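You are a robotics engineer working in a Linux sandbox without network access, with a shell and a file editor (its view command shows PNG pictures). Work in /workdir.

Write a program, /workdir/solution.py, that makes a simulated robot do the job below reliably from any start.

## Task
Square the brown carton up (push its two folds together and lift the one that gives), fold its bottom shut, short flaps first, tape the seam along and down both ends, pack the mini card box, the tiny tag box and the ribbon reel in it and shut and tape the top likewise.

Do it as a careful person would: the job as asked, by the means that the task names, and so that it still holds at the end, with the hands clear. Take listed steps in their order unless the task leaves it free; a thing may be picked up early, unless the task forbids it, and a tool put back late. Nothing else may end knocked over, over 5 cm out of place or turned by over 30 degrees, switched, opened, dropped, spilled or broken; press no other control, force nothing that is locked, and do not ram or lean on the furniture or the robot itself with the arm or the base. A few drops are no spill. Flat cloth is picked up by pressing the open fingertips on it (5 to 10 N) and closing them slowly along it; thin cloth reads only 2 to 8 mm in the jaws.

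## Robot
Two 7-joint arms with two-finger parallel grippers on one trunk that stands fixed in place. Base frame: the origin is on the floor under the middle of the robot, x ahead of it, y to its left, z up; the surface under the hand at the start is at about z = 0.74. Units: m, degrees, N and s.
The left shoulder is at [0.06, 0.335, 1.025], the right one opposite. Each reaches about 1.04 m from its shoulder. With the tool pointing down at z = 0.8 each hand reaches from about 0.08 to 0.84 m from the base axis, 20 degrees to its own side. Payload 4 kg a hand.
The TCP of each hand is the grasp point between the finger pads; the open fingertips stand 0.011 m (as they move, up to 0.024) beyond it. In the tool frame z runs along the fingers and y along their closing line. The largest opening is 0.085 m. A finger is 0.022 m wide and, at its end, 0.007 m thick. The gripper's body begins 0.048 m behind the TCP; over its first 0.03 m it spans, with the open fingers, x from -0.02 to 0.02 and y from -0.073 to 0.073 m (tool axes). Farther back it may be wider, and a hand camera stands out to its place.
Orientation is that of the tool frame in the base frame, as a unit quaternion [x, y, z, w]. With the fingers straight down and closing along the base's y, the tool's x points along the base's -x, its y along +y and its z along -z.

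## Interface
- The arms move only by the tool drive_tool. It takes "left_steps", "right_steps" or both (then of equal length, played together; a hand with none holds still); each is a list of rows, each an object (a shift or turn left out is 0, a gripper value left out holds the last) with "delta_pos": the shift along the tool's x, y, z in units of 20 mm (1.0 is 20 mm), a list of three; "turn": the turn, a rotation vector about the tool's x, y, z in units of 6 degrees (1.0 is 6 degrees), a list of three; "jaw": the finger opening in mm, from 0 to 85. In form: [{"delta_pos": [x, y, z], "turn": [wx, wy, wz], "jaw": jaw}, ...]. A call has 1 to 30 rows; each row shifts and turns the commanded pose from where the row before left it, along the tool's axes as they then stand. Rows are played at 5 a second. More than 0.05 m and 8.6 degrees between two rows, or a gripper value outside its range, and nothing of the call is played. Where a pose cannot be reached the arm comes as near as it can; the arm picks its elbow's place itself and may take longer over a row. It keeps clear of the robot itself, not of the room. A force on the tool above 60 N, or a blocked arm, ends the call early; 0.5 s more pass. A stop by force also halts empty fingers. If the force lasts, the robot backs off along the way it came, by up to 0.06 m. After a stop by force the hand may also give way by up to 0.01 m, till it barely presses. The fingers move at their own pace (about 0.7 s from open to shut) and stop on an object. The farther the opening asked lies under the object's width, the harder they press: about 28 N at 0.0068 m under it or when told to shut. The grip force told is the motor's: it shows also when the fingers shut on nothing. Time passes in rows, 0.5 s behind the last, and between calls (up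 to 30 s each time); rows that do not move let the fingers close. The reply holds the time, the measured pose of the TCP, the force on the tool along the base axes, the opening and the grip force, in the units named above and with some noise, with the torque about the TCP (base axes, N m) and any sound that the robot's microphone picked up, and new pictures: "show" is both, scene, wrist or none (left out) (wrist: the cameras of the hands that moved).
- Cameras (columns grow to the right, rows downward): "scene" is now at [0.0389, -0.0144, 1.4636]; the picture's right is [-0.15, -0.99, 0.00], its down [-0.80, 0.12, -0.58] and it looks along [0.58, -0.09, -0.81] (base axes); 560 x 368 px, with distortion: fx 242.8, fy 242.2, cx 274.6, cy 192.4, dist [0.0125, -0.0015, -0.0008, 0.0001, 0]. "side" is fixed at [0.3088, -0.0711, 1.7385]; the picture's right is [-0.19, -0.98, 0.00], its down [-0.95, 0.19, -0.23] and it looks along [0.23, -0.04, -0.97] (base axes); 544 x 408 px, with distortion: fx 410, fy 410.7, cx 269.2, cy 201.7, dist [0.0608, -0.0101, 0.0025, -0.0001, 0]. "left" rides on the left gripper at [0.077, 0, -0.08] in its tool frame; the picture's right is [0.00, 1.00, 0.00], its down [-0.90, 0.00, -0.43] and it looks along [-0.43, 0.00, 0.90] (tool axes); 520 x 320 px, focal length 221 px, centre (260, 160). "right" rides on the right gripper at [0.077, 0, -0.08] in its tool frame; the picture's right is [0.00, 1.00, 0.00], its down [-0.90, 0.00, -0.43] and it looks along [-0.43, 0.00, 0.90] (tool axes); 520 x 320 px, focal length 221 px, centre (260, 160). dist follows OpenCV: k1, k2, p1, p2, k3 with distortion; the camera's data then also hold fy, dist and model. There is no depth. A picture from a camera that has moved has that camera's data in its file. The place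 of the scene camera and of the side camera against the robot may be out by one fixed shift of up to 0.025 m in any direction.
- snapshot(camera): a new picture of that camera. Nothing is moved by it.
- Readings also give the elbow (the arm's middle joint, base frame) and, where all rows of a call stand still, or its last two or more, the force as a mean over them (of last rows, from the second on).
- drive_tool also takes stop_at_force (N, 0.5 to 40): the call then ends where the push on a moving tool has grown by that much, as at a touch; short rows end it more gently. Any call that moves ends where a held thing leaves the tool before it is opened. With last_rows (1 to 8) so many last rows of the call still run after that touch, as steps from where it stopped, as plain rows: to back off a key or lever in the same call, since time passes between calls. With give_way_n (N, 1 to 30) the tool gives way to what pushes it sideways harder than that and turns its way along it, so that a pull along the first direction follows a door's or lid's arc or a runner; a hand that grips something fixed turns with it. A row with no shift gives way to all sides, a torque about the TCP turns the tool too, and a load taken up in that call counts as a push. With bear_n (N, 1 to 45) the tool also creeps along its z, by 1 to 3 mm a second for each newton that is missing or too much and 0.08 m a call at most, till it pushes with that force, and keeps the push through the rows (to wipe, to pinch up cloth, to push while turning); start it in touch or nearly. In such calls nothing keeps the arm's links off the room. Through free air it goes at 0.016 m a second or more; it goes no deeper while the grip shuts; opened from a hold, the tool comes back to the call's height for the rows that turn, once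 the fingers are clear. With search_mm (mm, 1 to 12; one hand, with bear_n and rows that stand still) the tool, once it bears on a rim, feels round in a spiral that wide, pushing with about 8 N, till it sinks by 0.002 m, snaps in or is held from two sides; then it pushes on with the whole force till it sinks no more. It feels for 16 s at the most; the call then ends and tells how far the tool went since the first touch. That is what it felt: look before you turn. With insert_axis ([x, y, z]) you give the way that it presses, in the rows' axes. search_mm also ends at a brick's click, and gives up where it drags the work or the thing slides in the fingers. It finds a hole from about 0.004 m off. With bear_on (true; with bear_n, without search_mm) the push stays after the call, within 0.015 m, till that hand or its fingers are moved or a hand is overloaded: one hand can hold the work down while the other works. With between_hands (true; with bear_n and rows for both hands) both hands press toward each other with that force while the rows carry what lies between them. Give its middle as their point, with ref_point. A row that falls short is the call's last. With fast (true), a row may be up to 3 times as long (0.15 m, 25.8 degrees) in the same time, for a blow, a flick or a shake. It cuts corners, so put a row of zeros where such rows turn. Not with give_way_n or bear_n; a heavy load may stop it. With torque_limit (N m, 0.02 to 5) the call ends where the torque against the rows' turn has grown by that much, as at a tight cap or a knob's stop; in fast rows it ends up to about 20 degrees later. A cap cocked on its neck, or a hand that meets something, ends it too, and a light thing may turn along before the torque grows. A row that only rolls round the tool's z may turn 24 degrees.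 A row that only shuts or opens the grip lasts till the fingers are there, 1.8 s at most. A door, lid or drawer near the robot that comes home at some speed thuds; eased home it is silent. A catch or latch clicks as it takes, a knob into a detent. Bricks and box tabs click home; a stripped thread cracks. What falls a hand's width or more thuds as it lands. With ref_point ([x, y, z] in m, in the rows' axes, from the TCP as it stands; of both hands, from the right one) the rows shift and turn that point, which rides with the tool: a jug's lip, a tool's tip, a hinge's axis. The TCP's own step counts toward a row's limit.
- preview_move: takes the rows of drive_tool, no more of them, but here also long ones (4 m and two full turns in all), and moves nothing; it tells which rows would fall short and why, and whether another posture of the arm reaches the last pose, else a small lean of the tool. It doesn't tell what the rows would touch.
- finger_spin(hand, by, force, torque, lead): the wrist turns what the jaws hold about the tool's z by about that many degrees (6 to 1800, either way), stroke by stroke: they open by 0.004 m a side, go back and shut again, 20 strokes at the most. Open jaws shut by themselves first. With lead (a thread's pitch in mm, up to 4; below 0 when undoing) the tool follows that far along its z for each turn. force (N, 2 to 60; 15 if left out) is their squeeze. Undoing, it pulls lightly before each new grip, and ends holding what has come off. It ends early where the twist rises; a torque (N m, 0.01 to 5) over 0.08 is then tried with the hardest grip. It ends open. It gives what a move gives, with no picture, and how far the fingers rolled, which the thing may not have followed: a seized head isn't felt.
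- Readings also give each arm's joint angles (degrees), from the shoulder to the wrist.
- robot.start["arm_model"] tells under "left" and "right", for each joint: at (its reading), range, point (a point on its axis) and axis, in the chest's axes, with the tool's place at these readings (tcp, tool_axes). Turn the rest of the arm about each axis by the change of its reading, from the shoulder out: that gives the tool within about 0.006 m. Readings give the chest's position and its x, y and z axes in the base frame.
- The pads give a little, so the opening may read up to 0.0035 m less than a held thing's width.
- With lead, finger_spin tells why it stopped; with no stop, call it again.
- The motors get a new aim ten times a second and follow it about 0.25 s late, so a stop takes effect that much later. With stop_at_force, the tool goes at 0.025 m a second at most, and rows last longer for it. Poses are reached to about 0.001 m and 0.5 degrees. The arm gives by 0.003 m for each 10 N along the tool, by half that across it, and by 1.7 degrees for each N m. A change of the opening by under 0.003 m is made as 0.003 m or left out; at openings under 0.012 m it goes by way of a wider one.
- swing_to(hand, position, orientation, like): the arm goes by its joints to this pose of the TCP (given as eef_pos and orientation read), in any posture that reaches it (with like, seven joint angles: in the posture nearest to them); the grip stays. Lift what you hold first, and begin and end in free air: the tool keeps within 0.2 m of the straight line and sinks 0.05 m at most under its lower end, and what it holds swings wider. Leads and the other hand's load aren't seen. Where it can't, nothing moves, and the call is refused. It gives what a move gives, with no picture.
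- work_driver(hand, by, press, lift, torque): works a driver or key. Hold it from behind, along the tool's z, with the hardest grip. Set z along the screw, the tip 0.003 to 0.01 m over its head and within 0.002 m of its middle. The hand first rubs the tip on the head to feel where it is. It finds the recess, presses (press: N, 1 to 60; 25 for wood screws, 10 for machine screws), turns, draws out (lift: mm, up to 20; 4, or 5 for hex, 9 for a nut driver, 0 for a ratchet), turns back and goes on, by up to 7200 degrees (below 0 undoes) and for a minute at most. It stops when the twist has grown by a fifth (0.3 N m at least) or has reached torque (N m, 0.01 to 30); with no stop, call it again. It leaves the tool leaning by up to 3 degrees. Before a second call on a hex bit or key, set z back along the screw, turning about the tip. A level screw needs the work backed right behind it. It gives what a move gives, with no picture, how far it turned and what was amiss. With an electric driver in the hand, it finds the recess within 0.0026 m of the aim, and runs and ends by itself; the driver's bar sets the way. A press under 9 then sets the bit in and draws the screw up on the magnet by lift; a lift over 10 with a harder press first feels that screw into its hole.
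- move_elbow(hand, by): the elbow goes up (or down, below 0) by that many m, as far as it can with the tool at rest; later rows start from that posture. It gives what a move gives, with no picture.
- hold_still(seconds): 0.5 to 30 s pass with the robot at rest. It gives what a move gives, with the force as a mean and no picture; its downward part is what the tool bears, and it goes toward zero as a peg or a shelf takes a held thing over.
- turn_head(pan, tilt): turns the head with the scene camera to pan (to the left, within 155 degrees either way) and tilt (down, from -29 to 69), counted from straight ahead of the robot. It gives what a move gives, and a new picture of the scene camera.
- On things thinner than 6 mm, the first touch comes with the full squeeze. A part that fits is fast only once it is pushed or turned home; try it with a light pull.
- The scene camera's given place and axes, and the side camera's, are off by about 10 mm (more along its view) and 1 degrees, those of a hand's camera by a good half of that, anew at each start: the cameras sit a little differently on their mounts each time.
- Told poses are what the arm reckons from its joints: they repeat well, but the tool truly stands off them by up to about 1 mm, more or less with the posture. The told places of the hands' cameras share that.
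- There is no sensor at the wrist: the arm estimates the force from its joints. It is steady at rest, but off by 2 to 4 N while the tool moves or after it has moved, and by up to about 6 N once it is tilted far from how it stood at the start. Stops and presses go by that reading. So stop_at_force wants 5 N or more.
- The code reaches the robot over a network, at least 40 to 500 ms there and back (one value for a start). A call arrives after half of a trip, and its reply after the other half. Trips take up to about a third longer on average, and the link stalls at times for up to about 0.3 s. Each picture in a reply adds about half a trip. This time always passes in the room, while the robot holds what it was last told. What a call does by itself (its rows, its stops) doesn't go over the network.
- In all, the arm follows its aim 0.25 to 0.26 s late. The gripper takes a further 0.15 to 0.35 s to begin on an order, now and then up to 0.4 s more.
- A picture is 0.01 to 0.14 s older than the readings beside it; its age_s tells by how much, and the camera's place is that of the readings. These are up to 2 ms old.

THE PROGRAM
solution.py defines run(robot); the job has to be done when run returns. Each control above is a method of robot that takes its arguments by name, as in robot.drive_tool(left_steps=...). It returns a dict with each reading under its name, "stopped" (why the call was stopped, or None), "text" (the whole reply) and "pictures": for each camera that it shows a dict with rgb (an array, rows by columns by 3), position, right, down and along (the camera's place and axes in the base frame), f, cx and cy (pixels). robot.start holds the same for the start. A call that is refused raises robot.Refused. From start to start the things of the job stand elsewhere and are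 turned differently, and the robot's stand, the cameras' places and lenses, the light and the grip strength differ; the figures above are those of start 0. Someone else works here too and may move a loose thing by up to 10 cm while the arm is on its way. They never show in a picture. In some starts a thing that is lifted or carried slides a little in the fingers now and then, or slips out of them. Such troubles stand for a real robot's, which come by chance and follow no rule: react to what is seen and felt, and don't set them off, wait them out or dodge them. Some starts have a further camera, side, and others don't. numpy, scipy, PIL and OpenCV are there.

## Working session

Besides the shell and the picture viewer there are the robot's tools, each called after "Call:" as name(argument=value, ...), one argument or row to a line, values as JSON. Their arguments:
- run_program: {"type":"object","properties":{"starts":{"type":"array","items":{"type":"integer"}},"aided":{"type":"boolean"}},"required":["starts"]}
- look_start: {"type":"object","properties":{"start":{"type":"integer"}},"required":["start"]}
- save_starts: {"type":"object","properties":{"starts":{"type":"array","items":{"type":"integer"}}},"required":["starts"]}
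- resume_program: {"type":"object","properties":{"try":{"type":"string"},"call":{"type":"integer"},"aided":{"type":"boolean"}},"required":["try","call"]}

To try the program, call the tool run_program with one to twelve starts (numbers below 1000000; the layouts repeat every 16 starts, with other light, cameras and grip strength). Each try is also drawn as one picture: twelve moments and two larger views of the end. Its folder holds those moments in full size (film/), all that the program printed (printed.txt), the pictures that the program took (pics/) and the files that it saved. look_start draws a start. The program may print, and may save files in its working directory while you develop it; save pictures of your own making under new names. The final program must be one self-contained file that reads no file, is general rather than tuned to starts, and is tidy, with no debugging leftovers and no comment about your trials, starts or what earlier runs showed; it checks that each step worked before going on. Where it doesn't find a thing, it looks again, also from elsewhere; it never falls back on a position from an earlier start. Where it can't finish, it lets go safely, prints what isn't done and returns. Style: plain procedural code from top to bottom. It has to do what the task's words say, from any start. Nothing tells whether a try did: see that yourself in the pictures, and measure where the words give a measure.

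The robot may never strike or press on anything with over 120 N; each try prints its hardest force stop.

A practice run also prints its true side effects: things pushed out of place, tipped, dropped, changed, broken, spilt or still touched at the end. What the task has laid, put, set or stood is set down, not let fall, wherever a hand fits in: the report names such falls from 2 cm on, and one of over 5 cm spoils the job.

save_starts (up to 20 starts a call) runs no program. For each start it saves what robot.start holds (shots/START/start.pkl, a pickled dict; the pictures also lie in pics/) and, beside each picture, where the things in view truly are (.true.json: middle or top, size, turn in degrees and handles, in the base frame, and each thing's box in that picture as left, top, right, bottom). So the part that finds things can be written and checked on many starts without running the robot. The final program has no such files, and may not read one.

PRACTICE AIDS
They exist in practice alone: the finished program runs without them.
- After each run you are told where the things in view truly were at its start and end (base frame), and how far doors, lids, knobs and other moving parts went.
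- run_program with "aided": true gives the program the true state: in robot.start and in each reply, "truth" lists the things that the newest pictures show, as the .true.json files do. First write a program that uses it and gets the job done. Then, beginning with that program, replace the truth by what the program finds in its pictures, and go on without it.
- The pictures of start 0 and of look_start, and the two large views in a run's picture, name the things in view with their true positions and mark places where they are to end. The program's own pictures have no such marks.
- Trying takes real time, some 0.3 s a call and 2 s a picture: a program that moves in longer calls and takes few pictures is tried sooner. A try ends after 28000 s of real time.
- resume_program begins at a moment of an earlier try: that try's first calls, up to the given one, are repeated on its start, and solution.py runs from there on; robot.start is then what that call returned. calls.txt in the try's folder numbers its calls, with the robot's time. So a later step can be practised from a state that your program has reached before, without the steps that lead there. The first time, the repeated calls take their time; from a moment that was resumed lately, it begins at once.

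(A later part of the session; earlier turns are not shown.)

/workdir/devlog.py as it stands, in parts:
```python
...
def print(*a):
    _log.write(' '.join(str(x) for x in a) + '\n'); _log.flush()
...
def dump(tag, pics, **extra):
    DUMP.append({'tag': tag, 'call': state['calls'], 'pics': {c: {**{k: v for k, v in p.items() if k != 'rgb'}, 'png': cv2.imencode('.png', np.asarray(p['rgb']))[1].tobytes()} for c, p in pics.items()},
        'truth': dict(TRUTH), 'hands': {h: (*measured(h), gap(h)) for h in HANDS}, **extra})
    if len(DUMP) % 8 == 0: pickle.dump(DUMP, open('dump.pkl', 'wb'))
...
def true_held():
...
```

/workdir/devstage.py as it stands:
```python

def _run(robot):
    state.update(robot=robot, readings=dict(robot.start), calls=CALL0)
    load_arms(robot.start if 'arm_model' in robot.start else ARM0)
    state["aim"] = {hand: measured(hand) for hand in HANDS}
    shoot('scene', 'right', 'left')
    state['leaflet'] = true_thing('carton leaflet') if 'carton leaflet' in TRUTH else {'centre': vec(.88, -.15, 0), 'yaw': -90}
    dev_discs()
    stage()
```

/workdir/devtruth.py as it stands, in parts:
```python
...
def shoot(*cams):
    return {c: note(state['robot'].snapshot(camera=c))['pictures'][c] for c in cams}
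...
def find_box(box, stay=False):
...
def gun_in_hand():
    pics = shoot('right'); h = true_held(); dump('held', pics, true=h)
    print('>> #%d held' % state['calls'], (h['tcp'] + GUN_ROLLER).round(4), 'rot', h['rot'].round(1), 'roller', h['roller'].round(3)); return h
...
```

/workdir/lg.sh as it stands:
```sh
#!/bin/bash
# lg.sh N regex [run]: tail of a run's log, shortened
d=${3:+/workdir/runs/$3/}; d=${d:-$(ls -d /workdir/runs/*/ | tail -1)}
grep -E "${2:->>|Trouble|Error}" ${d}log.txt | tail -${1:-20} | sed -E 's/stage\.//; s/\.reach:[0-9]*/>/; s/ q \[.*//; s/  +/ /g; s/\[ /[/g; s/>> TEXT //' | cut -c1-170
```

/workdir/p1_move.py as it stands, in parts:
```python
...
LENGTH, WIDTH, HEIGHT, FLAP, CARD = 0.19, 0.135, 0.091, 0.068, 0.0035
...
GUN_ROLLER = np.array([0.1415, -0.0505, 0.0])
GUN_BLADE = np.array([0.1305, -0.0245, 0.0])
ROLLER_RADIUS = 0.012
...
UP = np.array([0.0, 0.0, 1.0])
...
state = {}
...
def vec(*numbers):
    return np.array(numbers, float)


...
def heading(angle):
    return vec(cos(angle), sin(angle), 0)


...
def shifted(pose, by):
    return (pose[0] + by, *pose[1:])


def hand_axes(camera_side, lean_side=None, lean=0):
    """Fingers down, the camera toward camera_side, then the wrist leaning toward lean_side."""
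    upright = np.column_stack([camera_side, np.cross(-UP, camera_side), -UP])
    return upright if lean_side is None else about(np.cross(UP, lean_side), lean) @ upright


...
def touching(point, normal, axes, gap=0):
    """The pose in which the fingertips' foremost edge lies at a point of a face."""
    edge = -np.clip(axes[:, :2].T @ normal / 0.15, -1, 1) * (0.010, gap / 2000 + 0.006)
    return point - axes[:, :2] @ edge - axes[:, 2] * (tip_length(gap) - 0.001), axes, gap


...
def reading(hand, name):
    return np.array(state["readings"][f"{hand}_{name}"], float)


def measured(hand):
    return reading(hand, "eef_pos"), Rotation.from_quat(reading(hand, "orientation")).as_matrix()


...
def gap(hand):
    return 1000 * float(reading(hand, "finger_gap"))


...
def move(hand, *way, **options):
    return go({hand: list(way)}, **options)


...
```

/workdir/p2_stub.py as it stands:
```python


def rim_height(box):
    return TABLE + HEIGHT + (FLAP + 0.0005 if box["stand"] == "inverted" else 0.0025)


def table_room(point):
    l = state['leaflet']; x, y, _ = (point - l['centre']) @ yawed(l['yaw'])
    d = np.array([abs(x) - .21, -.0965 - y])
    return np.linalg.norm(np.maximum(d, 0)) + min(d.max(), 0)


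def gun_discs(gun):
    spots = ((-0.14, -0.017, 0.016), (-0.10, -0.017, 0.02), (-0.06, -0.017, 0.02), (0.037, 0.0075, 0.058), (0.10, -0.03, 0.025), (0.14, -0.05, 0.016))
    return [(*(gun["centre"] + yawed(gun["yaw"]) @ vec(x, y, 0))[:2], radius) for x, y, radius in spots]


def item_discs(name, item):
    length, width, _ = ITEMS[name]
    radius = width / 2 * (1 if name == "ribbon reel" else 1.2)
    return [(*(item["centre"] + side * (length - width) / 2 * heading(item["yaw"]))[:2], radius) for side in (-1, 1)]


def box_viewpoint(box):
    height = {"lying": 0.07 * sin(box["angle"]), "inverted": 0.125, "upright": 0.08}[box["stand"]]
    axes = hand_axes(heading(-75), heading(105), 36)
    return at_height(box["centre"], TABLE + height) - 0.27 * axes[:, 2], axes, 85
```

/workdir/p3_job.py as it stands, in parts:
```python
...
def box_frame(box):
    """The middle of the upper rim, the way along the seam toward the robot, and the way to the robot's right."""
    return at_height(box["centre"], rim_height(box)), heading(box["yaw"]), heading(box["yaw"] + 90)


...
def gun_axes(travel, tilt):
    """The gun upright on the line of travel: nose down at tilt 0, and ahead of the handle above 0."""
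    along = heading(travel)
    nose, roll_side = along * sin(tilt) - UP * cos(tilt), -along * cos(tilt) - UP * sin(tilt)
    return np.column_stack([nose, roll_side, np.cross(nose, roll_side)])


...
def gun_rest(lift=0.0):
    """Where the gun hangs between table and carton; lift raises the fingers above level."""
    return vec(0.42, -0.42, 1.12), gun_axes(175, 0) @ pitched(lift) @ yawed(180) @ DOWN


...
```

View /workdir/tmp/v1.png

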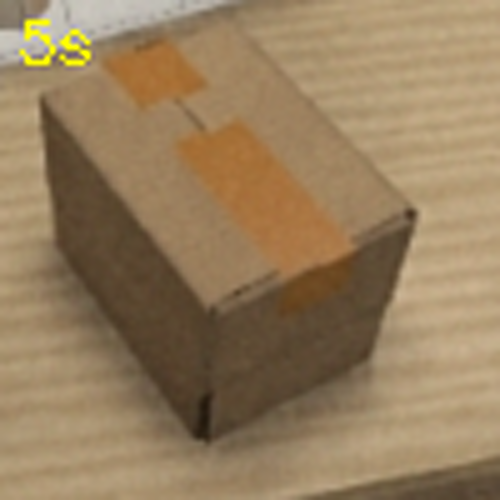

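```bash
cd /workdir; cat > st.py <<'E'
CALL0 = 150
def stage():
    state['aim']['left'] = shifted(measured('left'), -.005 * UP)
    box = {'stand': 'inverted', 'centre': vec(.497, -.179, 0), 'yaw': 194, 'angle': 88, 'flaps': (90,) * 4}
    def gun_pose(x, z, tilt):
        rim, along, _ = box_frame(box)
        axes = gun_axes(box["yaw"], tilt)
        return rim + x * along + (z + 0.0025) * UP + axes @ held["tcp"], axes @ held["tool"]
    def hold(z):
        rim, along, _ = box_frame(box)
        return touching(rim + 0.078 * along + (CARD + z) * UP, UP, hand_axes(-along, along, 22), 48)
    def pin(z, out=0.0):
        rim, along, across = box_frame(box)
        return touching(rim - 0.062 * along - out * across + (CARD + z) * UP, UP, hand_axes(-along, -across, 45))
    def say(s, pic=True):
        rim, along, across = box_frame(box); F = reading('right', 'force'); T = reading('right', 'ft_torque'); txt = ''
        if pic:
            pics = shoot('right', *(['left'] if pic == 2 else [])); h = true_held(); dump('held', pics, true=h); d = h['roller'] - rim - .0025 * UP
            txt = 'roller %s rot %s box %s %s' % ((vec(d @ along, d @ across, d[2]) * 1e3).round(1), h['rot'].round(1), TRUTH['brown carton inside']['top'][:2], TRUTH['brown carton inside']['yaw'])
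        print('>>', s, 'F', vec(F @ along, F @ across, F[2]).round(1), 'T', round(T @ across, 2), 'g%.1f' % gap('right'), txt)
    wall = LENGTH / 2 + CARD; off_wall = wall + ROLLER_RADIUS
    aside = shifted(hold(0.06), -0.15 * heading(box["yaw"] + 90))
    move("left", hold(-0.010), step=0.008)
    box = find_box(box, stay=True); held = gun_in_hand()
    move("right", gun_pose(-0.13, 0.07, 0), gun_pose(-0.122, -0.062, 10), step=0.025); say('free')
    for z, press in ((-.062, .008), (-.05, .009), (-.04, .011), (-.03, .012), (-.02, .013), (-.008, .014)):
        move("right", gun_pose(press - off_wall, z, 10), step=0.004); say('far %s %s' % (z, press))
    move("right", gun_pose(.002 - wall, 0.004, 10), gun_pose(.003 - wall, 0.014, 10), gun_pose(.005 - wall, 0.014, 0), step=.004, turn=3); say('over')
    move("right", gun_pose(.005 - wall, 0.009, 0), step=.003); say('down')
    move("right", gun_pose(-.05, 0.009, 0), step=.008); say('-50')
    move("right", gun_pose(0.01, 0.009, 0), step=.008); say('10')
    move("left", hold(0.03), aside, pin(0.05, 0.10), pin(0.015, .053), step=0.03, turn=6)
    move("left", pin(-0.012, .053), step=0.006); say('pinned', 2); held = gun_in_hand()
    move("right", gun_pose(0.09, 0.009, 0), step=0.008); say('90')
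    move("left", pin(0.01, .053), pin(0.01, .0), pin(-0.016, .0), step=0.008); say('repinned', 2)
    move("right", gun_pose(0.10, 0.012, 0), gun_pose(0.112, 0.016, -20), step=0.008, turn=5); say('-20')
    move("right", gun_pose(0.116, 0.016, -58), step=0.008, turn=5); say('-58'); held = gun_in_hand()
    move("right", gun_pose(0.118, -0.002, -58), step=0.006); say('free')
    for z, press in ((-.002, .008), (-.015, .010), (-.03, .009), (-.045, .008), (-.064, .008)):
        move("right", gun_pose(off_wall - press, z, -58), step=0.004); say('near %s %s' % (z, press))
    for tilt in (-48, -40, -33):
        blade = gun_axes(box["yaw"], tilt) @ (GUN_ROLLER - GUN_BLADE) @ heading(box["yaw"])
        move("right", gun_pose(wall - 0.007 + max(ROLLER_RADIUS, blade), -0.064, tilt), step=0.006, turn=3); say('tilt %d' % tilt)
    move("right", gun_pose(0.145, -0.06, -36), step=0.006)
    move("right", gun_pose(0.15, 0.05, -25), gun_rest(), step=0.025, turn=6)
    move("left", pin(0.03), pin(0.10, 0.10))
    find_box(box)
E
./mk.sh p1_move.py p2_stub.py p3_job.py devlog.py devtruth.py devarm.py devstage.py st.py
```

```text
(no output)
```

Call:
resume_program(
  try="033_start0",
  call=150,
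  aided=true,
)

```text
start 0: the program ran to its end; ended at 553 s after 71 calls; force stops 0; side effects: tape gun is still touched; picture: runs/035_start0/film.png
truly, at the start (base frame, m): brown carton middle [0.481, -0.077, 0.742], turned -83.0 degrees; mini card box middle [0.633, 0.079, 0.756], turned 9.0 degrees; brown carton inside top [0.442, -0.082, 0.811], turned -83.0 degrees; tiny tag box middle [0.503, 0.1, 0.754], turned 144.0 degrees; ribbon reel middle [0.764, 0.078, 0.753], turned -167.0 degrees; brown carton back top flap middle [0.576, -0.202, 0.75], turned to 0.0 degrees (shut 90.0, open 0.0); brown carton back wall middle [0.497, -0.211, 0.75], turned to 178.0 degrees (shut 90.0, open 0.0); brown carton back bottom flap middle [0.417, -0.221, 0.75], turned to 0.0 degrees (shut 90.0, open 0.0); red tape gun middle [0.538, -0.52, 0.769], turned 5.0 degrees; brown carton front top flap middle [0.56, -0.068, 0.742], turned to 0.0 degrees (shut 90.0, open 0.0); brown carton left top flap middle [0.553, -0.041, 0.748], turned to 0.0 degrees (shut 90.0, open 0.0); brown carton left wall middle [0.478, -0.05, 0.748], turned to 2.0 degrees (shut 90.0, open 0.0); brown carton front bottom flap middle [0.401, -0.087, 0.742], turned to 0.0 degrees (shut 90.0, open 0.0); carton leaflet middle [0.878, -0.221, 0.873], turned -81.0 degrees; brown carton left bottom flap middle [0.402, -0.059, 0.748], turned to 0.0 degrees (shut 90.0, open 0.0)
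truly, at the end (base frame, m): brown carton middle [0.512, -0.247, 0.854], turned 15.0 degrees; mini card box middle [0.633, 0.079, 0.756], turned 9.0 degrees; brown carton inside top [0.494, -0.18, 0.894], turned 15.0 degrees; tiny tag box middle [0.503, 0.1, 0.754], turned 144.0 degrees; ribbon reel middle [0.764, 0.078, 0.753], turned -167.0 degrees; red tape gun middle [0.438, -0.412, 1.076], turned 91.0 degrees; brown carton back bottom flap middle [0.49, -0.144, 0.899], turned to 90.4 degrees (shut 90.0, open 0.0); brown carton back wall middle [0.482, -0.111, 0.854], turned to 92.5 degrees (shut 90.0, open 0.0); brown carton right bottom flap middle [0.557, -0.162, 0.895], turned to 92.0 degrees (shut 90.0, open 0.0); brown carton left bottom flap middle [0.437, -0.196, 0.895], turned to 90.7 degrees (shut 90.0, open 0.0); brown carton front bottom flap middle [0.503, -0.213, 0.899], turned to 90.3 degrees (shut 90.0, open 0.0); brown carton left wall middle [0.403, -0.203, 0.854], turned to 87.5 degrees (shut 90.0, open 0.0); brown carton right wall middle [0.59, -0.154, 0.854], turned to 87.5 degrees (shut 90.0, open 0.0); brown carton back top flap middle [0.482, -0.112, 0.774], turned to 1.0 degrees (shut 90.0, open 0.0); brown carton left top flap middle [0.403, -0.203, 0.778], turned to -0.0 degrees (shut 90.0, open 0.0)
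truly, parts that move: brown carton back top flap turns from 90 (shut) to 0 (open) degrees: 0 at the start, -1.4 to 1 on the way, 1 at the end; brown carton back wall turns from 90 (shut) to 0 (open) degrees: 178 at the start, 92.3 to 178 on the way, 92.5 at the end; brown carton back bottom flap turns from 90 (shut) to 0 (open) degrees: 0 at the start, 0 to 90.4 on the way, 90.4 at the end; brown carton front top flap turns from 90 (shut) to 0 (open) degrees: 0 at the start, 0 to 0 on the way, 0 at the end; brown carton left top flap turns from 90 (shut) to 0 (open) degrees: 0 at the start, 0 to 0 on the way, -0 at the end; brown carton left wall turns from 90 (shut) to 0 (open) degrees: 2 at the start, 2 to 87.7 on the way, 87.5 at the end; brown carton front bottom flap turns from 90 (shut) to 0 (open) degrees: 0 at the start, 0 to 90.4 on the way, 90.3 at the end; brown carton left bottom flap turns from 90 (shut) to 0 (open) degrees: 0 at the start, 0 to 90.7 on the way, 90.7 at the end
```

```bash
cd /workdir; ./lg.sh 70 ">>|Trouble" | grep -v " held"; python3 dv.py $(ls runs | tail -1)
```

```text
>> #156 t480 box inverted [0.497 -0.18 ] z0.854 y194 a87.7 d [-0. -1.] 0 bb=90 fb=90 lb=90 rb=92
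>> free F [-4.3 -3.8 -2.6] T 0.1 g22.0 roller [-119.7 0.9 -63.9] rot [0.6 9.1 -0.2] box [0.493, -0.181] 14.0
>> far -0.062 0.008 F [-7.5 -2.6 -4.9] T 0.73 g22.4 roller [-109.8 1.1 -66. ] rot [0.4 9.2 0.9] box [0.493, -0.181] 14.0
>> far -0.05 0.009 F [-7.5 -3.1 -4.5] T 0.84 g22.4 roller [-108.6 2.6 -54. ] rot [-0.1 9.2 0.8] box [0.493, -0.181] 15.0
heard: rip
>> far -0.04 0.011 F [-8.1 -3. -4.7] T 1.02 g22.4 roller [-109.3 2.8 -44.9] rot [-0.8 9.3 1.6] box [0.493, -0.181] 15.0
heard: rip
>> far -0.03 0.012 F [-7.9 -2.2 -5.2] T 0.91 g22.4 roller [-110.3 2.5 -35.4] rot [0.2 9.1 1.9] box [0.492, -0.181] 15.0
>> far -0.02 0.013 F [-7.3 -2.4 -4.7] T 0.99 g22.4 roller [-109.3 2.9 -25.3] rot [-0.2 8.9 2. ] box [0.492, -0.181] 15.0
heard: rip
>> far -0.008 0.014 F [-8. -3.7 -4.7] T 1.0 g22.8 roller [-108.1 3.8 -13.3] rot [-0.2 8.9 1.9] box [0.492, -0.181] 15.0
heard: rip
>> over F [-4.6 -2.8 -3. ] T 0.25 g22.0 roller [-93.7 2.6 10.6] rot [-0.2 9.3 0.2] box [0.493, -0.181] 15.0
>> down F [-4.4 -3. 4.3] T 0.09 g22.0 roller [-93.5 -0.5 10.8] rot [0. 9.6 -0.1] box [0.493, -0.181] 15.0
heard: rip
>> -50 F [-5.6 -2.6 5.1] T 0.01 g22.0 roller [-51.1 -1.4 10.5] rot [0.5 9.6 0.1] box [0.493, -0.181] 15.0
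heard: rip, rip
>> 10 F [-4.5 -4. 3.1] T 0.06 g22.0 roller [8.8 -0.9 10.5] rot [0.5 9.5 0.2] box [0.493, -0.181] 15.0
>> pinned F [-2.5 -2.8 -3.5] T 0.28 g22.0 roller [10.8 -0.7 10.9] rot [0. 9.4 0. ] box [0.494, -0.182] 15.0
>> 90 F [-4.1 -1.6 -3.3] T 0.31 g22.0 roller [90.9 -1.4 12.8] rot [0.4 9. -0. ] box [0.494, -0.182] 15.0
>> repinned F [-3.5 -2.8 -3.4] T 0.37 g22.0 roller [88.6 -1.4 11.4] rot [-0.4 9.1 0.1] box [0.494, -0.183] 15.0
heard: snap
>> -20 F [-2.7 -2.7 -4.4] T 0.28 g22.0 roller [112. -2.5 19.8] rot [-0.4 9.4 -0. ] box [0.494, -0.183] 15.0
>> -58 F [-3.3 -2.6 -3.3] T 0.16 g22.0 roller [115.8 -2.7 20.4] rot [-0.7 9.6 0.4] box [0.494, -0.183] 15.0
>> free F [-4.7 -2.2 -2.5] T 0.06 g22.0 roller [120.1 -1.4 -1. ] rot [-0.6 9.2 -0.1] box [0.494, -0.183] 15.0
heard: rip
>> near -0.002 0.008 F [2.5 -3. -1.1] T -0.33 g22.0 roller [109.2 -0.6 -2.9] rot [0.8 8.1 -0.8] box [0.495, -0.183] 15.0
>> near -0.015 0.01 F [2.3 -3.7 -2.8] T -0.62 g22.4 roller [108.5 -0.1 -17.7] rot [0.8 8.1 -1.1] box [0.496, -0.183] 15.0
heard: rip
>> near -0.03 0.009 F [0.3 -3.5 -3.3] T -0.44 g22.4 roller [110.7 0.2 -34.6] rot [1. 7.8 -1.8] box [0.495, -0.183] 15.0
>> near -0.045 0.008 F [-1.2 -4.1 -3.2] T -0.16 g22.4 roller [110.5 0. -47.8] rot [1.1 7.8 -1.5] box [0.495, -0.183] 15.0
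>> near -0.064 0.008 F [-1.4 -3.1 -3.6] T -0.28 g22.4 roller [110.4 -0.6 -66.7] rot [0.7 8.2 -1.5] box [0.495, -0.183] 15.0
>> tilt -48 F [-1.3 -2.2 -4.1] T 0.05 g22.4 roller [111. 1.5 -66. ] rot [0.5 7.7 -1.5] box [0.495, -0.183] 15.0
heard: snap
>> tilt -40 F [2.2 -2.1 -1.5] T -0.22 g22.4 roller [111.2 -0.1 -63.3] rot [0.3 7.9 -0.9] box [0.495, -0.183] 15.0
>> tilt -33 F [4.4 -3.1 1.6] T -0.54 g22.4 roller [119.1 -1.9 -61.5] rot [0.8 8. -1.1] box [0.495, -0.183] 15.0
>> #221 t552 box inverted [0.497 -0.179] z0.854 y195 a87.5 d [0. 1.] 1 bb=90 fb=90 lb=91 rb=92
>> END real 154 s card [0.633, 0.079, 0.756] y9 t0 | tag [0.503, 0.1, 0.754] y144 t0 | reel [0.764, 0.078, 0.753] y-167 t0 | tape [0.438, -0.412, 1.076] y91 t98 bb=90 fb=
0:box#156sl 1:held#157r 2:held#159r 3:held#161r 4:held#163r 5:held#165r 6:held#167r 7:held#169r 8:held#171r 9:held#173r 10:held#175r 11:held#177r 12:held#179r 13:held#184rl 14:held#185r 15:held#187r 16:held#190rl 17:held#192r 18:held#194r 19:held#195r 20:held#197r 21:held#199r 22:held#201r 23:held#203r 24:held#205r 25:held#207r 26:held#209r 27:held#211r 28:held#213r 29:box#221sl
```

```bash
cd /workdir && ls && cat mk.sh lg.sh && wc -l p1_move.py p2_stub.py p3_job.py dev*.py st.py mock.py dv.py && cat p1_move.py
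```

```text
box.py
clr.py
devarm.py
devlog.py
devstage.py
devtruth.py
dv.py
e1.py
e2.py
e3.py
e4.py
e5.py
e6.py
e7.py
flap.py
flip.py
gun0.py
gun1.py
k1.py
k2.py
k3.py
k4.py
k5.py
k6.py
k7.py
k8.py
k9.py
kin.py
lg.sh
lib0.py
mk.sh
mock.py
mont.py
off.py
p1_move.py
p2_stub.py
p3_job.py
pics
runs
shots
solution.py
sq.py
st.py
start0
summ.py
tape.py
tape4.py
tmp
vt.py
#!/bin/bash
# usage: mk.sh file...  -> concatenates into solution.py
cat "$@" > /workdir/solution.py
#!/bin/bash
# lg.sh N regex [run]: tail of a run's log, shortened
d=${3:+/workdir/runs/$3/}; d=${d:-$(ls -d /workdir/runs/*/ | tail -1)}
grep -E "${2:->>|Trouble|Error}" ${d}log.txt | tail -${1:-20} | sed -E 's/stage\.//; s/\.reach:[0-9]*/>/; s/ q \[.*//; s/  +/ /g; s/\[ /[/g; s/>> TEXT //' | cut -c1-170
  347 p1_move.py
   27 p2_stub.py
  489 p3_job.py
    2 devarm.py
   78 devlog.py
    9 devstage.py
   36 devtruth.py
   47 st.py
   81 mock.py
   22 dv.py
 1138 total
"""Squares a flat carton up, tapes its bottom, packs three things in it and tapes its top.

Units are m, degrees and N, in the robot's base frame. A pose is (position, rotation matrix) and
may carry a finger opening in mm as a third member. A way is a list of poses.
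"""
import itertools

import cv2
import numpy as np
from scipy.spatial.transform import Rotation

TABLE = 0.74
LENGTH, WIDTH, HEIGHT, FLAP, CARD = 0.19, 0.135, 0.091, 0.068, 0.0035
ITEMS = {"mini card box": (0.09, 0.055, 0.032),
         "tiny tag box": (0.075, 0.05, 0.028),
         "ribbon reel": (0.052, 0.052, 0.026)}

# The gun's axes: along the handle to the nose, toward the roll, and out of its upper side.
GUN_GRIP = np.array([-0.04, -0.017, 0.0])
GUN_ROLL = np.array([0.037, 0.0075, 0.0])
GUN_ROLLER = np.array([0.1415, -0.0505, 0.0])
GUN_BLADE = np.array([0.1305, -0.0245, 0.0])
ROLLER_RADIUS = 0.012

HANDS = ("left", "right")
UP = np.array([0.0, 0.0, 1.0])
DOWN = np.diag([-1.0, 1.0, -1.0])
SWING_HEIGHT = 1.09
ELBOW = {"left": -15, "right": -45}

state = {}


class Trouble(Exception):
    """A move or a look went wrong; the step may be tried again."""


# ---------------------------------------------------------------- geometry

def vec(*numbers):
    return np.array(numbers, float)


def at_height(point, z):
    return vec(point[0], point[1], z)


def unit(v):
    return v / np.linalg.norm(v)


def about(axis, angle):
    return Rotation.from_rotvec(unit(np.asarray(axis, float)) * np.radians(angle)).as_matrix()


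def yawed(angle):
    return about(UP, angle)


def pitched(angle):
    return about((0, 1, 0), angle)


def heading(angle):
    return vec(cos(angle), sin(angle), 0)


def sin(angle):
    return np.sin(np.radians(angle))


def cos(angle):
    return np.cos(np.radians(angle))


def wrapped(angle, period=360):
    return (angle + period / 2) % period - period / 2


def angle_between(first, second):
    return np.degrees(Rotation.from_matrix(first.T @ second).magnitude())


def between(a, b, share):
    turn = Rotation.from_matrix(a[1].T @ b[1]).as_rotvec()
    return (a[0] + (b[0] - a[0]) * share, a[1] @ Rotation.from_rotvec(turn * share).as_matrix(), *b[2:])


def rows_needed(a, b, step, turn):
    return max(1, int(np.ceil(max(np.linalg.norm(b[0] - a[0]) / step, angle_between(a[1], b[1]) / turn) - 1e-6)))


def shifted(pose, by):
    return (pose[0] + by, *pose[1:])


def hand_axes(camera_side, lean_side=None, lean=0):
    """Fingers down, the camera toward camera_side, then the wrist leaning toward lean_side."""
    upright = np.column_stack([camera_side, np.cross(-UP, camera_side), -UP])
    return upright if lean_side is None else about(np.cross(UP, lean_side), lean) @ upright


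def tip_length(gap):
    """How far the fingertips stand beyond the TCP at an opening in mm."""
    return 0.011 + 0.0533 * (np.sqrt(1 - ((gap / 2000 - 0.005) / 0.057) ** 2) - 0.753)


def touching(point, normal, axes, gap=0):
    """The pose in which the fingertips' foremost edge lies at a point of a face."""
    edge = -np.clip(axes[:, :2].T @ normal / 0.15, -1, 1) * (0.010, gap / 2000 + 0.006)
    return point - axes[:, :2] @ edge - axes[:, 2] * (tip_length(gap) - 0.001), axes, gap


# ---------------------------------------------------------------- the arms' model

def load_arms(start):
    chest = vec(*start["chest position"])
    state["arms"] = {}
    for hand, arm in start["arm_model"].items():
        limits = np.array(arm["range"], float)
        state["arms"][hand] = {
            "at": vec(*arm["at"]), "low": limits[:, 0], "high": limits[:, 1],
            "axes": [unit(vec(*axis)) for axis in arm["axis"]], "points": np.array(arm["point"]) + chest,
            "tcp": arm["tcp"] + chest, "tool": Rotation.from_matrix(np.array(arm["tool_axes"]).T).as_matrix()}


def shoulder(hand):
    return state["arms"][hand]["points"][1]


def forward(hand, joints):
    """The tool's position and axes, and each joint's point and axis."""
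    arm = state["arms"][hand]
    turns = Rotation.from_rotvec(arm["axes"] * np.radians(joints - arm["at"])[:, None]).as_matrix()
    rotation, offset, points, axes = np.eye(3), np.zeros(3), [], []
    for axis, point, turn in zip(arm["axes"], arm["points"], turns):
        points.append(rotation @ point + offset)
        axes.append(rotation @ axis)
        offset = offset + rotation @ (point - turn @ point)
        rotation = rotation @ turn
    return rotation @ arm["tcp"] + offset, rotation @ arm["tool"], np.array(points), np.array(axes)


def inverse(hand, pose, joints, easing=0):
    """The joint angles nearest to the given ones that reach a pose, or None.

    The first rounds, so many as easing tells, also draw the joints from their limits and set the elbow.
    """
    arm = state["arms"][hand]
    middle, half = (arm["low"] + arm["high"]) / 2, (arm["high"] - arm["low"]) / 2
    for count in range(easing + 10):
        tcp, tool, points, axes = forward(hand, joints)
        error = np.r_[pose[0] - tcp, 0.3 * Rotation.from_matrix(pose[1] @ tool.T).as_rotvec()]
        jacobian = np.vstack([np.cross(axes, tcp - points).T, 0.3 * axes.T])
        solver = jacobian.T @ np.linalg.inv(jacobian @ jacobian.T + 1e-4 * np.eye(6))
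        change = solver @ error
        if count < easing:
            comfort = -30 * ((joints - middle) / half) ** 7 / half
            comfort[2] -= 0.01 * (joints[2] - ELBOW[hand])
            change += (np.eye(7) - solver @ jacobian) @ comfort
        elif np.linalg.norm(error) < 5e-4:
            break
        change *= 0.4 / max(0.4, np.abs(change).max())
        joints = np.clip(joints + np.degrees(change), arm["low"], arm["high"])
    return joints if np.linalg.norm(error) < 0.002 else None


def follow(hand, joints, way):
    """The least distance of any joint from its limits along a way (-1: it can't be followed) and the last posture."""
    arm, margin = state["arms"][hand], 90
    for a, b in zip(way, way[1:]):
        count = rows_needed(a, b, 0.04, 10)
        for i in range(count):
            joints = inverse(hand, between(a, b, (i + 1) / count), joints)
            if joints is None:
                return -1, None
            margin = min(margin, (joints - arm["low"]).min(), (arm["high"] - joints).min())
    return margin, joints


def merit(hand, joints, approach, way):
    """How well a posture suits an approach and the way behind it; below 0 it doesn't do."""
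    margin, joints = follow(hand, joints, approach)
    if margin >= 0:
        margin = min(margin, follow(hand, joints, way)[0])
    if margin < 8:
        return margin
    return min(margin, 16) + 8 * (joints[5] > 0) + np.clip(12 - 0.4 * abs(joints[2] - ELBOW[hand]), 0, 8)


def postures(hand, pose):
    """The distinct elbow-up postures that reach a pose."""
    found = []
    for wrist, roll in itertools.product(((10, 70), (-90, 60), (90, 60), (100, -60), (-100, -60)), (-110, 0, 110)):
        joints = inverse(hand, pose, vec(0 if hand == "left" else -20, 45, ELBOW[hand], 90, *wrist, roll), 24)
        if (joints is not None and joints[1] > -25 and abs(joints[2] - ELBOW[hand]) < 60
                and all(np.abs(joints - other).max() > 40 for other in found)):
            found.append(joints)
    return found


# ---------------------------------------------------------------- moving

def note(reply):
    state["readings"].update(reply)
    return reply


def reading(hand, name):
    return np.array(state["readings"][f"{hand}_{name}"], float)


def measured(hand):
    return reading(hand, "eef_pos"), Rotation.from_quat(reading(hand, "orientation")).as_matrix()


def aimed(hand):
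    return state["aim"][hand]


def gap(hand):
    return 1000 * float(reading(hand, "finger_gap"))


def wait(seconds):
    while seconds > 0:
        note(state["robot"].hold_still(seconds=max(0.5, min(30, seconds))))
        seconds -= 30


def row(a, b):
    step = {"delta_pos": (a[1].T @ (b[0] - a[0]) / 0.02).tolist(),
            "turn": (np.degrees(Rotation.from_matrix(a[1].T @ b[1]).as_rotvec()) / 6).tolist()}
    if len(b) > 2:
        step["jaw"] = float(b[2])
    return step


def go(ways, step=0.04, turn=8.0, feel=None, loosely=False):
    """Plays each hand's way, pose for pose together.

    With feel (N) it ends at a touch, and loosely it ends where an arm falls short; it then returns True.
    """
    options = {"stop_at_force": feel} if feel else {}
    while all(ways.values()):
        legs = {hand: list(zip([aimed(hand)] + way, way)) for hand, way in ways.items()}
        counts = np.max([[rows_needed(a, b, step, turn) for a, b in leg] for leg in legs.values()], axis=0)
        ways = {hand: [between(a, b, (i + 1) / n) for (a, b), n in zip(leg, counts) for i in range(n)]
                for hand, leg in legs.items()}
        played = min(30, int(counts.sum()))
        rows = {f"{hand}_steps": [row(a, b) for a, b in zip([aimed(hand)] + way, way[:played])]
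                for hand, way in ways.items()}
        reply = note(state["robot"].drive_tool(**rows, **options))
        stopped = reply["stopped"] or ""
        short = [hand for hand, way in ways.items() if fell_short(hand, way[played - 1], reply)]
        for hand, way in ways.items():
            state["aim"][hand] = measured(hand) if stopped or short else way[played - 1][:2]
        if "left the tool" in stopped:
            played = int(stopped.split("row ")[1].split()[0].strip(":,")) - 1
        elif (stopped and feel) or (short and loosely and not stopped):
            return True
        elif stopped or short:
            raise Trouble(stopped or f"the {short[0]} arm fell short")
        ways = {hand: way[played:] for hand, way in ways.items()}
    return False


def fell_short(hand, pose, reply):
    position, axes = measured(hand)
    return np.linalg.norm(position - pose[0]) > 0.025 or angle_between(axes, pose[1]) > 7


def move(hand, *way, **options):
    return go({hand: list(way)}, **options)


def move_both(pose_of, stations, **options):
    """Moves both hands through pose_of(hand, *station) for each station."""
    return go({hand: [pose_of(hand, *station) for station in stations] for hand in HANDS}, **options)


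def set_jaws(hand, opening):
    move(hand, (*aimed(hand), opening))


def raised(hand, pose):
    """A pose above all that stands on the table, drawn toward the shoulder where the reach asks for it."""
    position = at_height(pose[0], max(pose[0][2], SWING_HEIGHT))
    wrist = position - 0.31 * pose[1][:, 2] - shoulder(hand)
    span = np.hypot(*wrist[:2])
    room = np.sqrt(max(0.68 ** 2 - wrist[2] ** 2, 0.06))
    return (position + at_height(wrist, 0) * (np.clip(span, 0.24, room) / span - 1), *pose[1:])


def reach(hand, way):
    """Brings the hand from above to the way's first pose, in a posture from which it can follow the rest."""
    here, joints = aimed(hand), reading(hand, "joint angles")
    leave, arrive = raised(hand, here), raised(hand, way[0])
    direct = merit(hand, joints, [here, leave, arrive, way[0]], way)
    if direct < 28:
        options = [(merit(hand, posture, [arrive, way[0]], way), posture) for posture in postures(hand, arrive)]
        best, posture = max(options, key=lambda option: option[0] - 0.003 * np.abs(option[1] - joints).sum(),
                            default=(-1, None))
        if max(best, direct) < 0:
            raise Trouble(f"the {hand} arm can't reach its work")
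        if direct < 0 or best > direct + 3:
            if here[0][2] < SWING_HEIGHT - 0.01:
                move(hand, leave, loosely=True)
            swing(hand, arrive, posture)
            move(hand, way[0])
            return
    move(hand, leave, arrive, way[0])


def swing(hand, pose, posture):
    """Changes the arm's posture on the way to a pose; the wrist is flipped in stages that keep the hand high."""
    joints = reading(hand, "joint angles")
    flips = abs(posture[4] - joints[4]) > 90
    stages = [joints + (posture - joints) * share for share in (0.33, 0.67) if flips]
    for stage in stages:
        while forward(hand, stage)[0][2] < SWING_HEIGHT - 0.02:
            stage[1] -= 2
    for like, goal in zip(stages + [posture], [forward(hand, stage) for stage in stages] + [pose]):
        try:
            reply = note(state["robot"].swing_to(hand=hand, position=goal[0].tolist(), like=like.tolist(),
                                                 orientation=Rotation.from_matrix(goal[1]).as_quat().tolist()))
        except state["robot"].Refused as refusal:
            raise Trouble(str(refusal))
        state["aim"][hand] = measured(hand) if reply["stopped"] else goal[:2]
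        if reply["stopped"]:
            raise Trouble(reply["stopped"])


def park(hand):
    """Takes the hand to its own side, out of the scene camera's view of the table."""
    if hand == "left":
        reach(hand, [(vec(0.36, 0.30, SWING_HEIGHT), yawed(135) @ DOWN)])
    else:
        reach(hand, [(vec(0.36, -0.60, SWING_HEIGHT), yawed(180) @ DOWN)])


def viewpoint(hand, target, distance, turn=0):
    """A pose that points at a target from above; the camera faces away from the shoulder, then turns."""
    outward = at_height(target - shoulder(hand), 0)
    lean = np.clip(130 * (np.linalg.norm(outward) - 0.40), -15, 32)
    axes = hand_axes(yawed(turn) @ unit(outward), -unit(outward), lean)
    return target - distance * axes[:, 2], axes, 85
```

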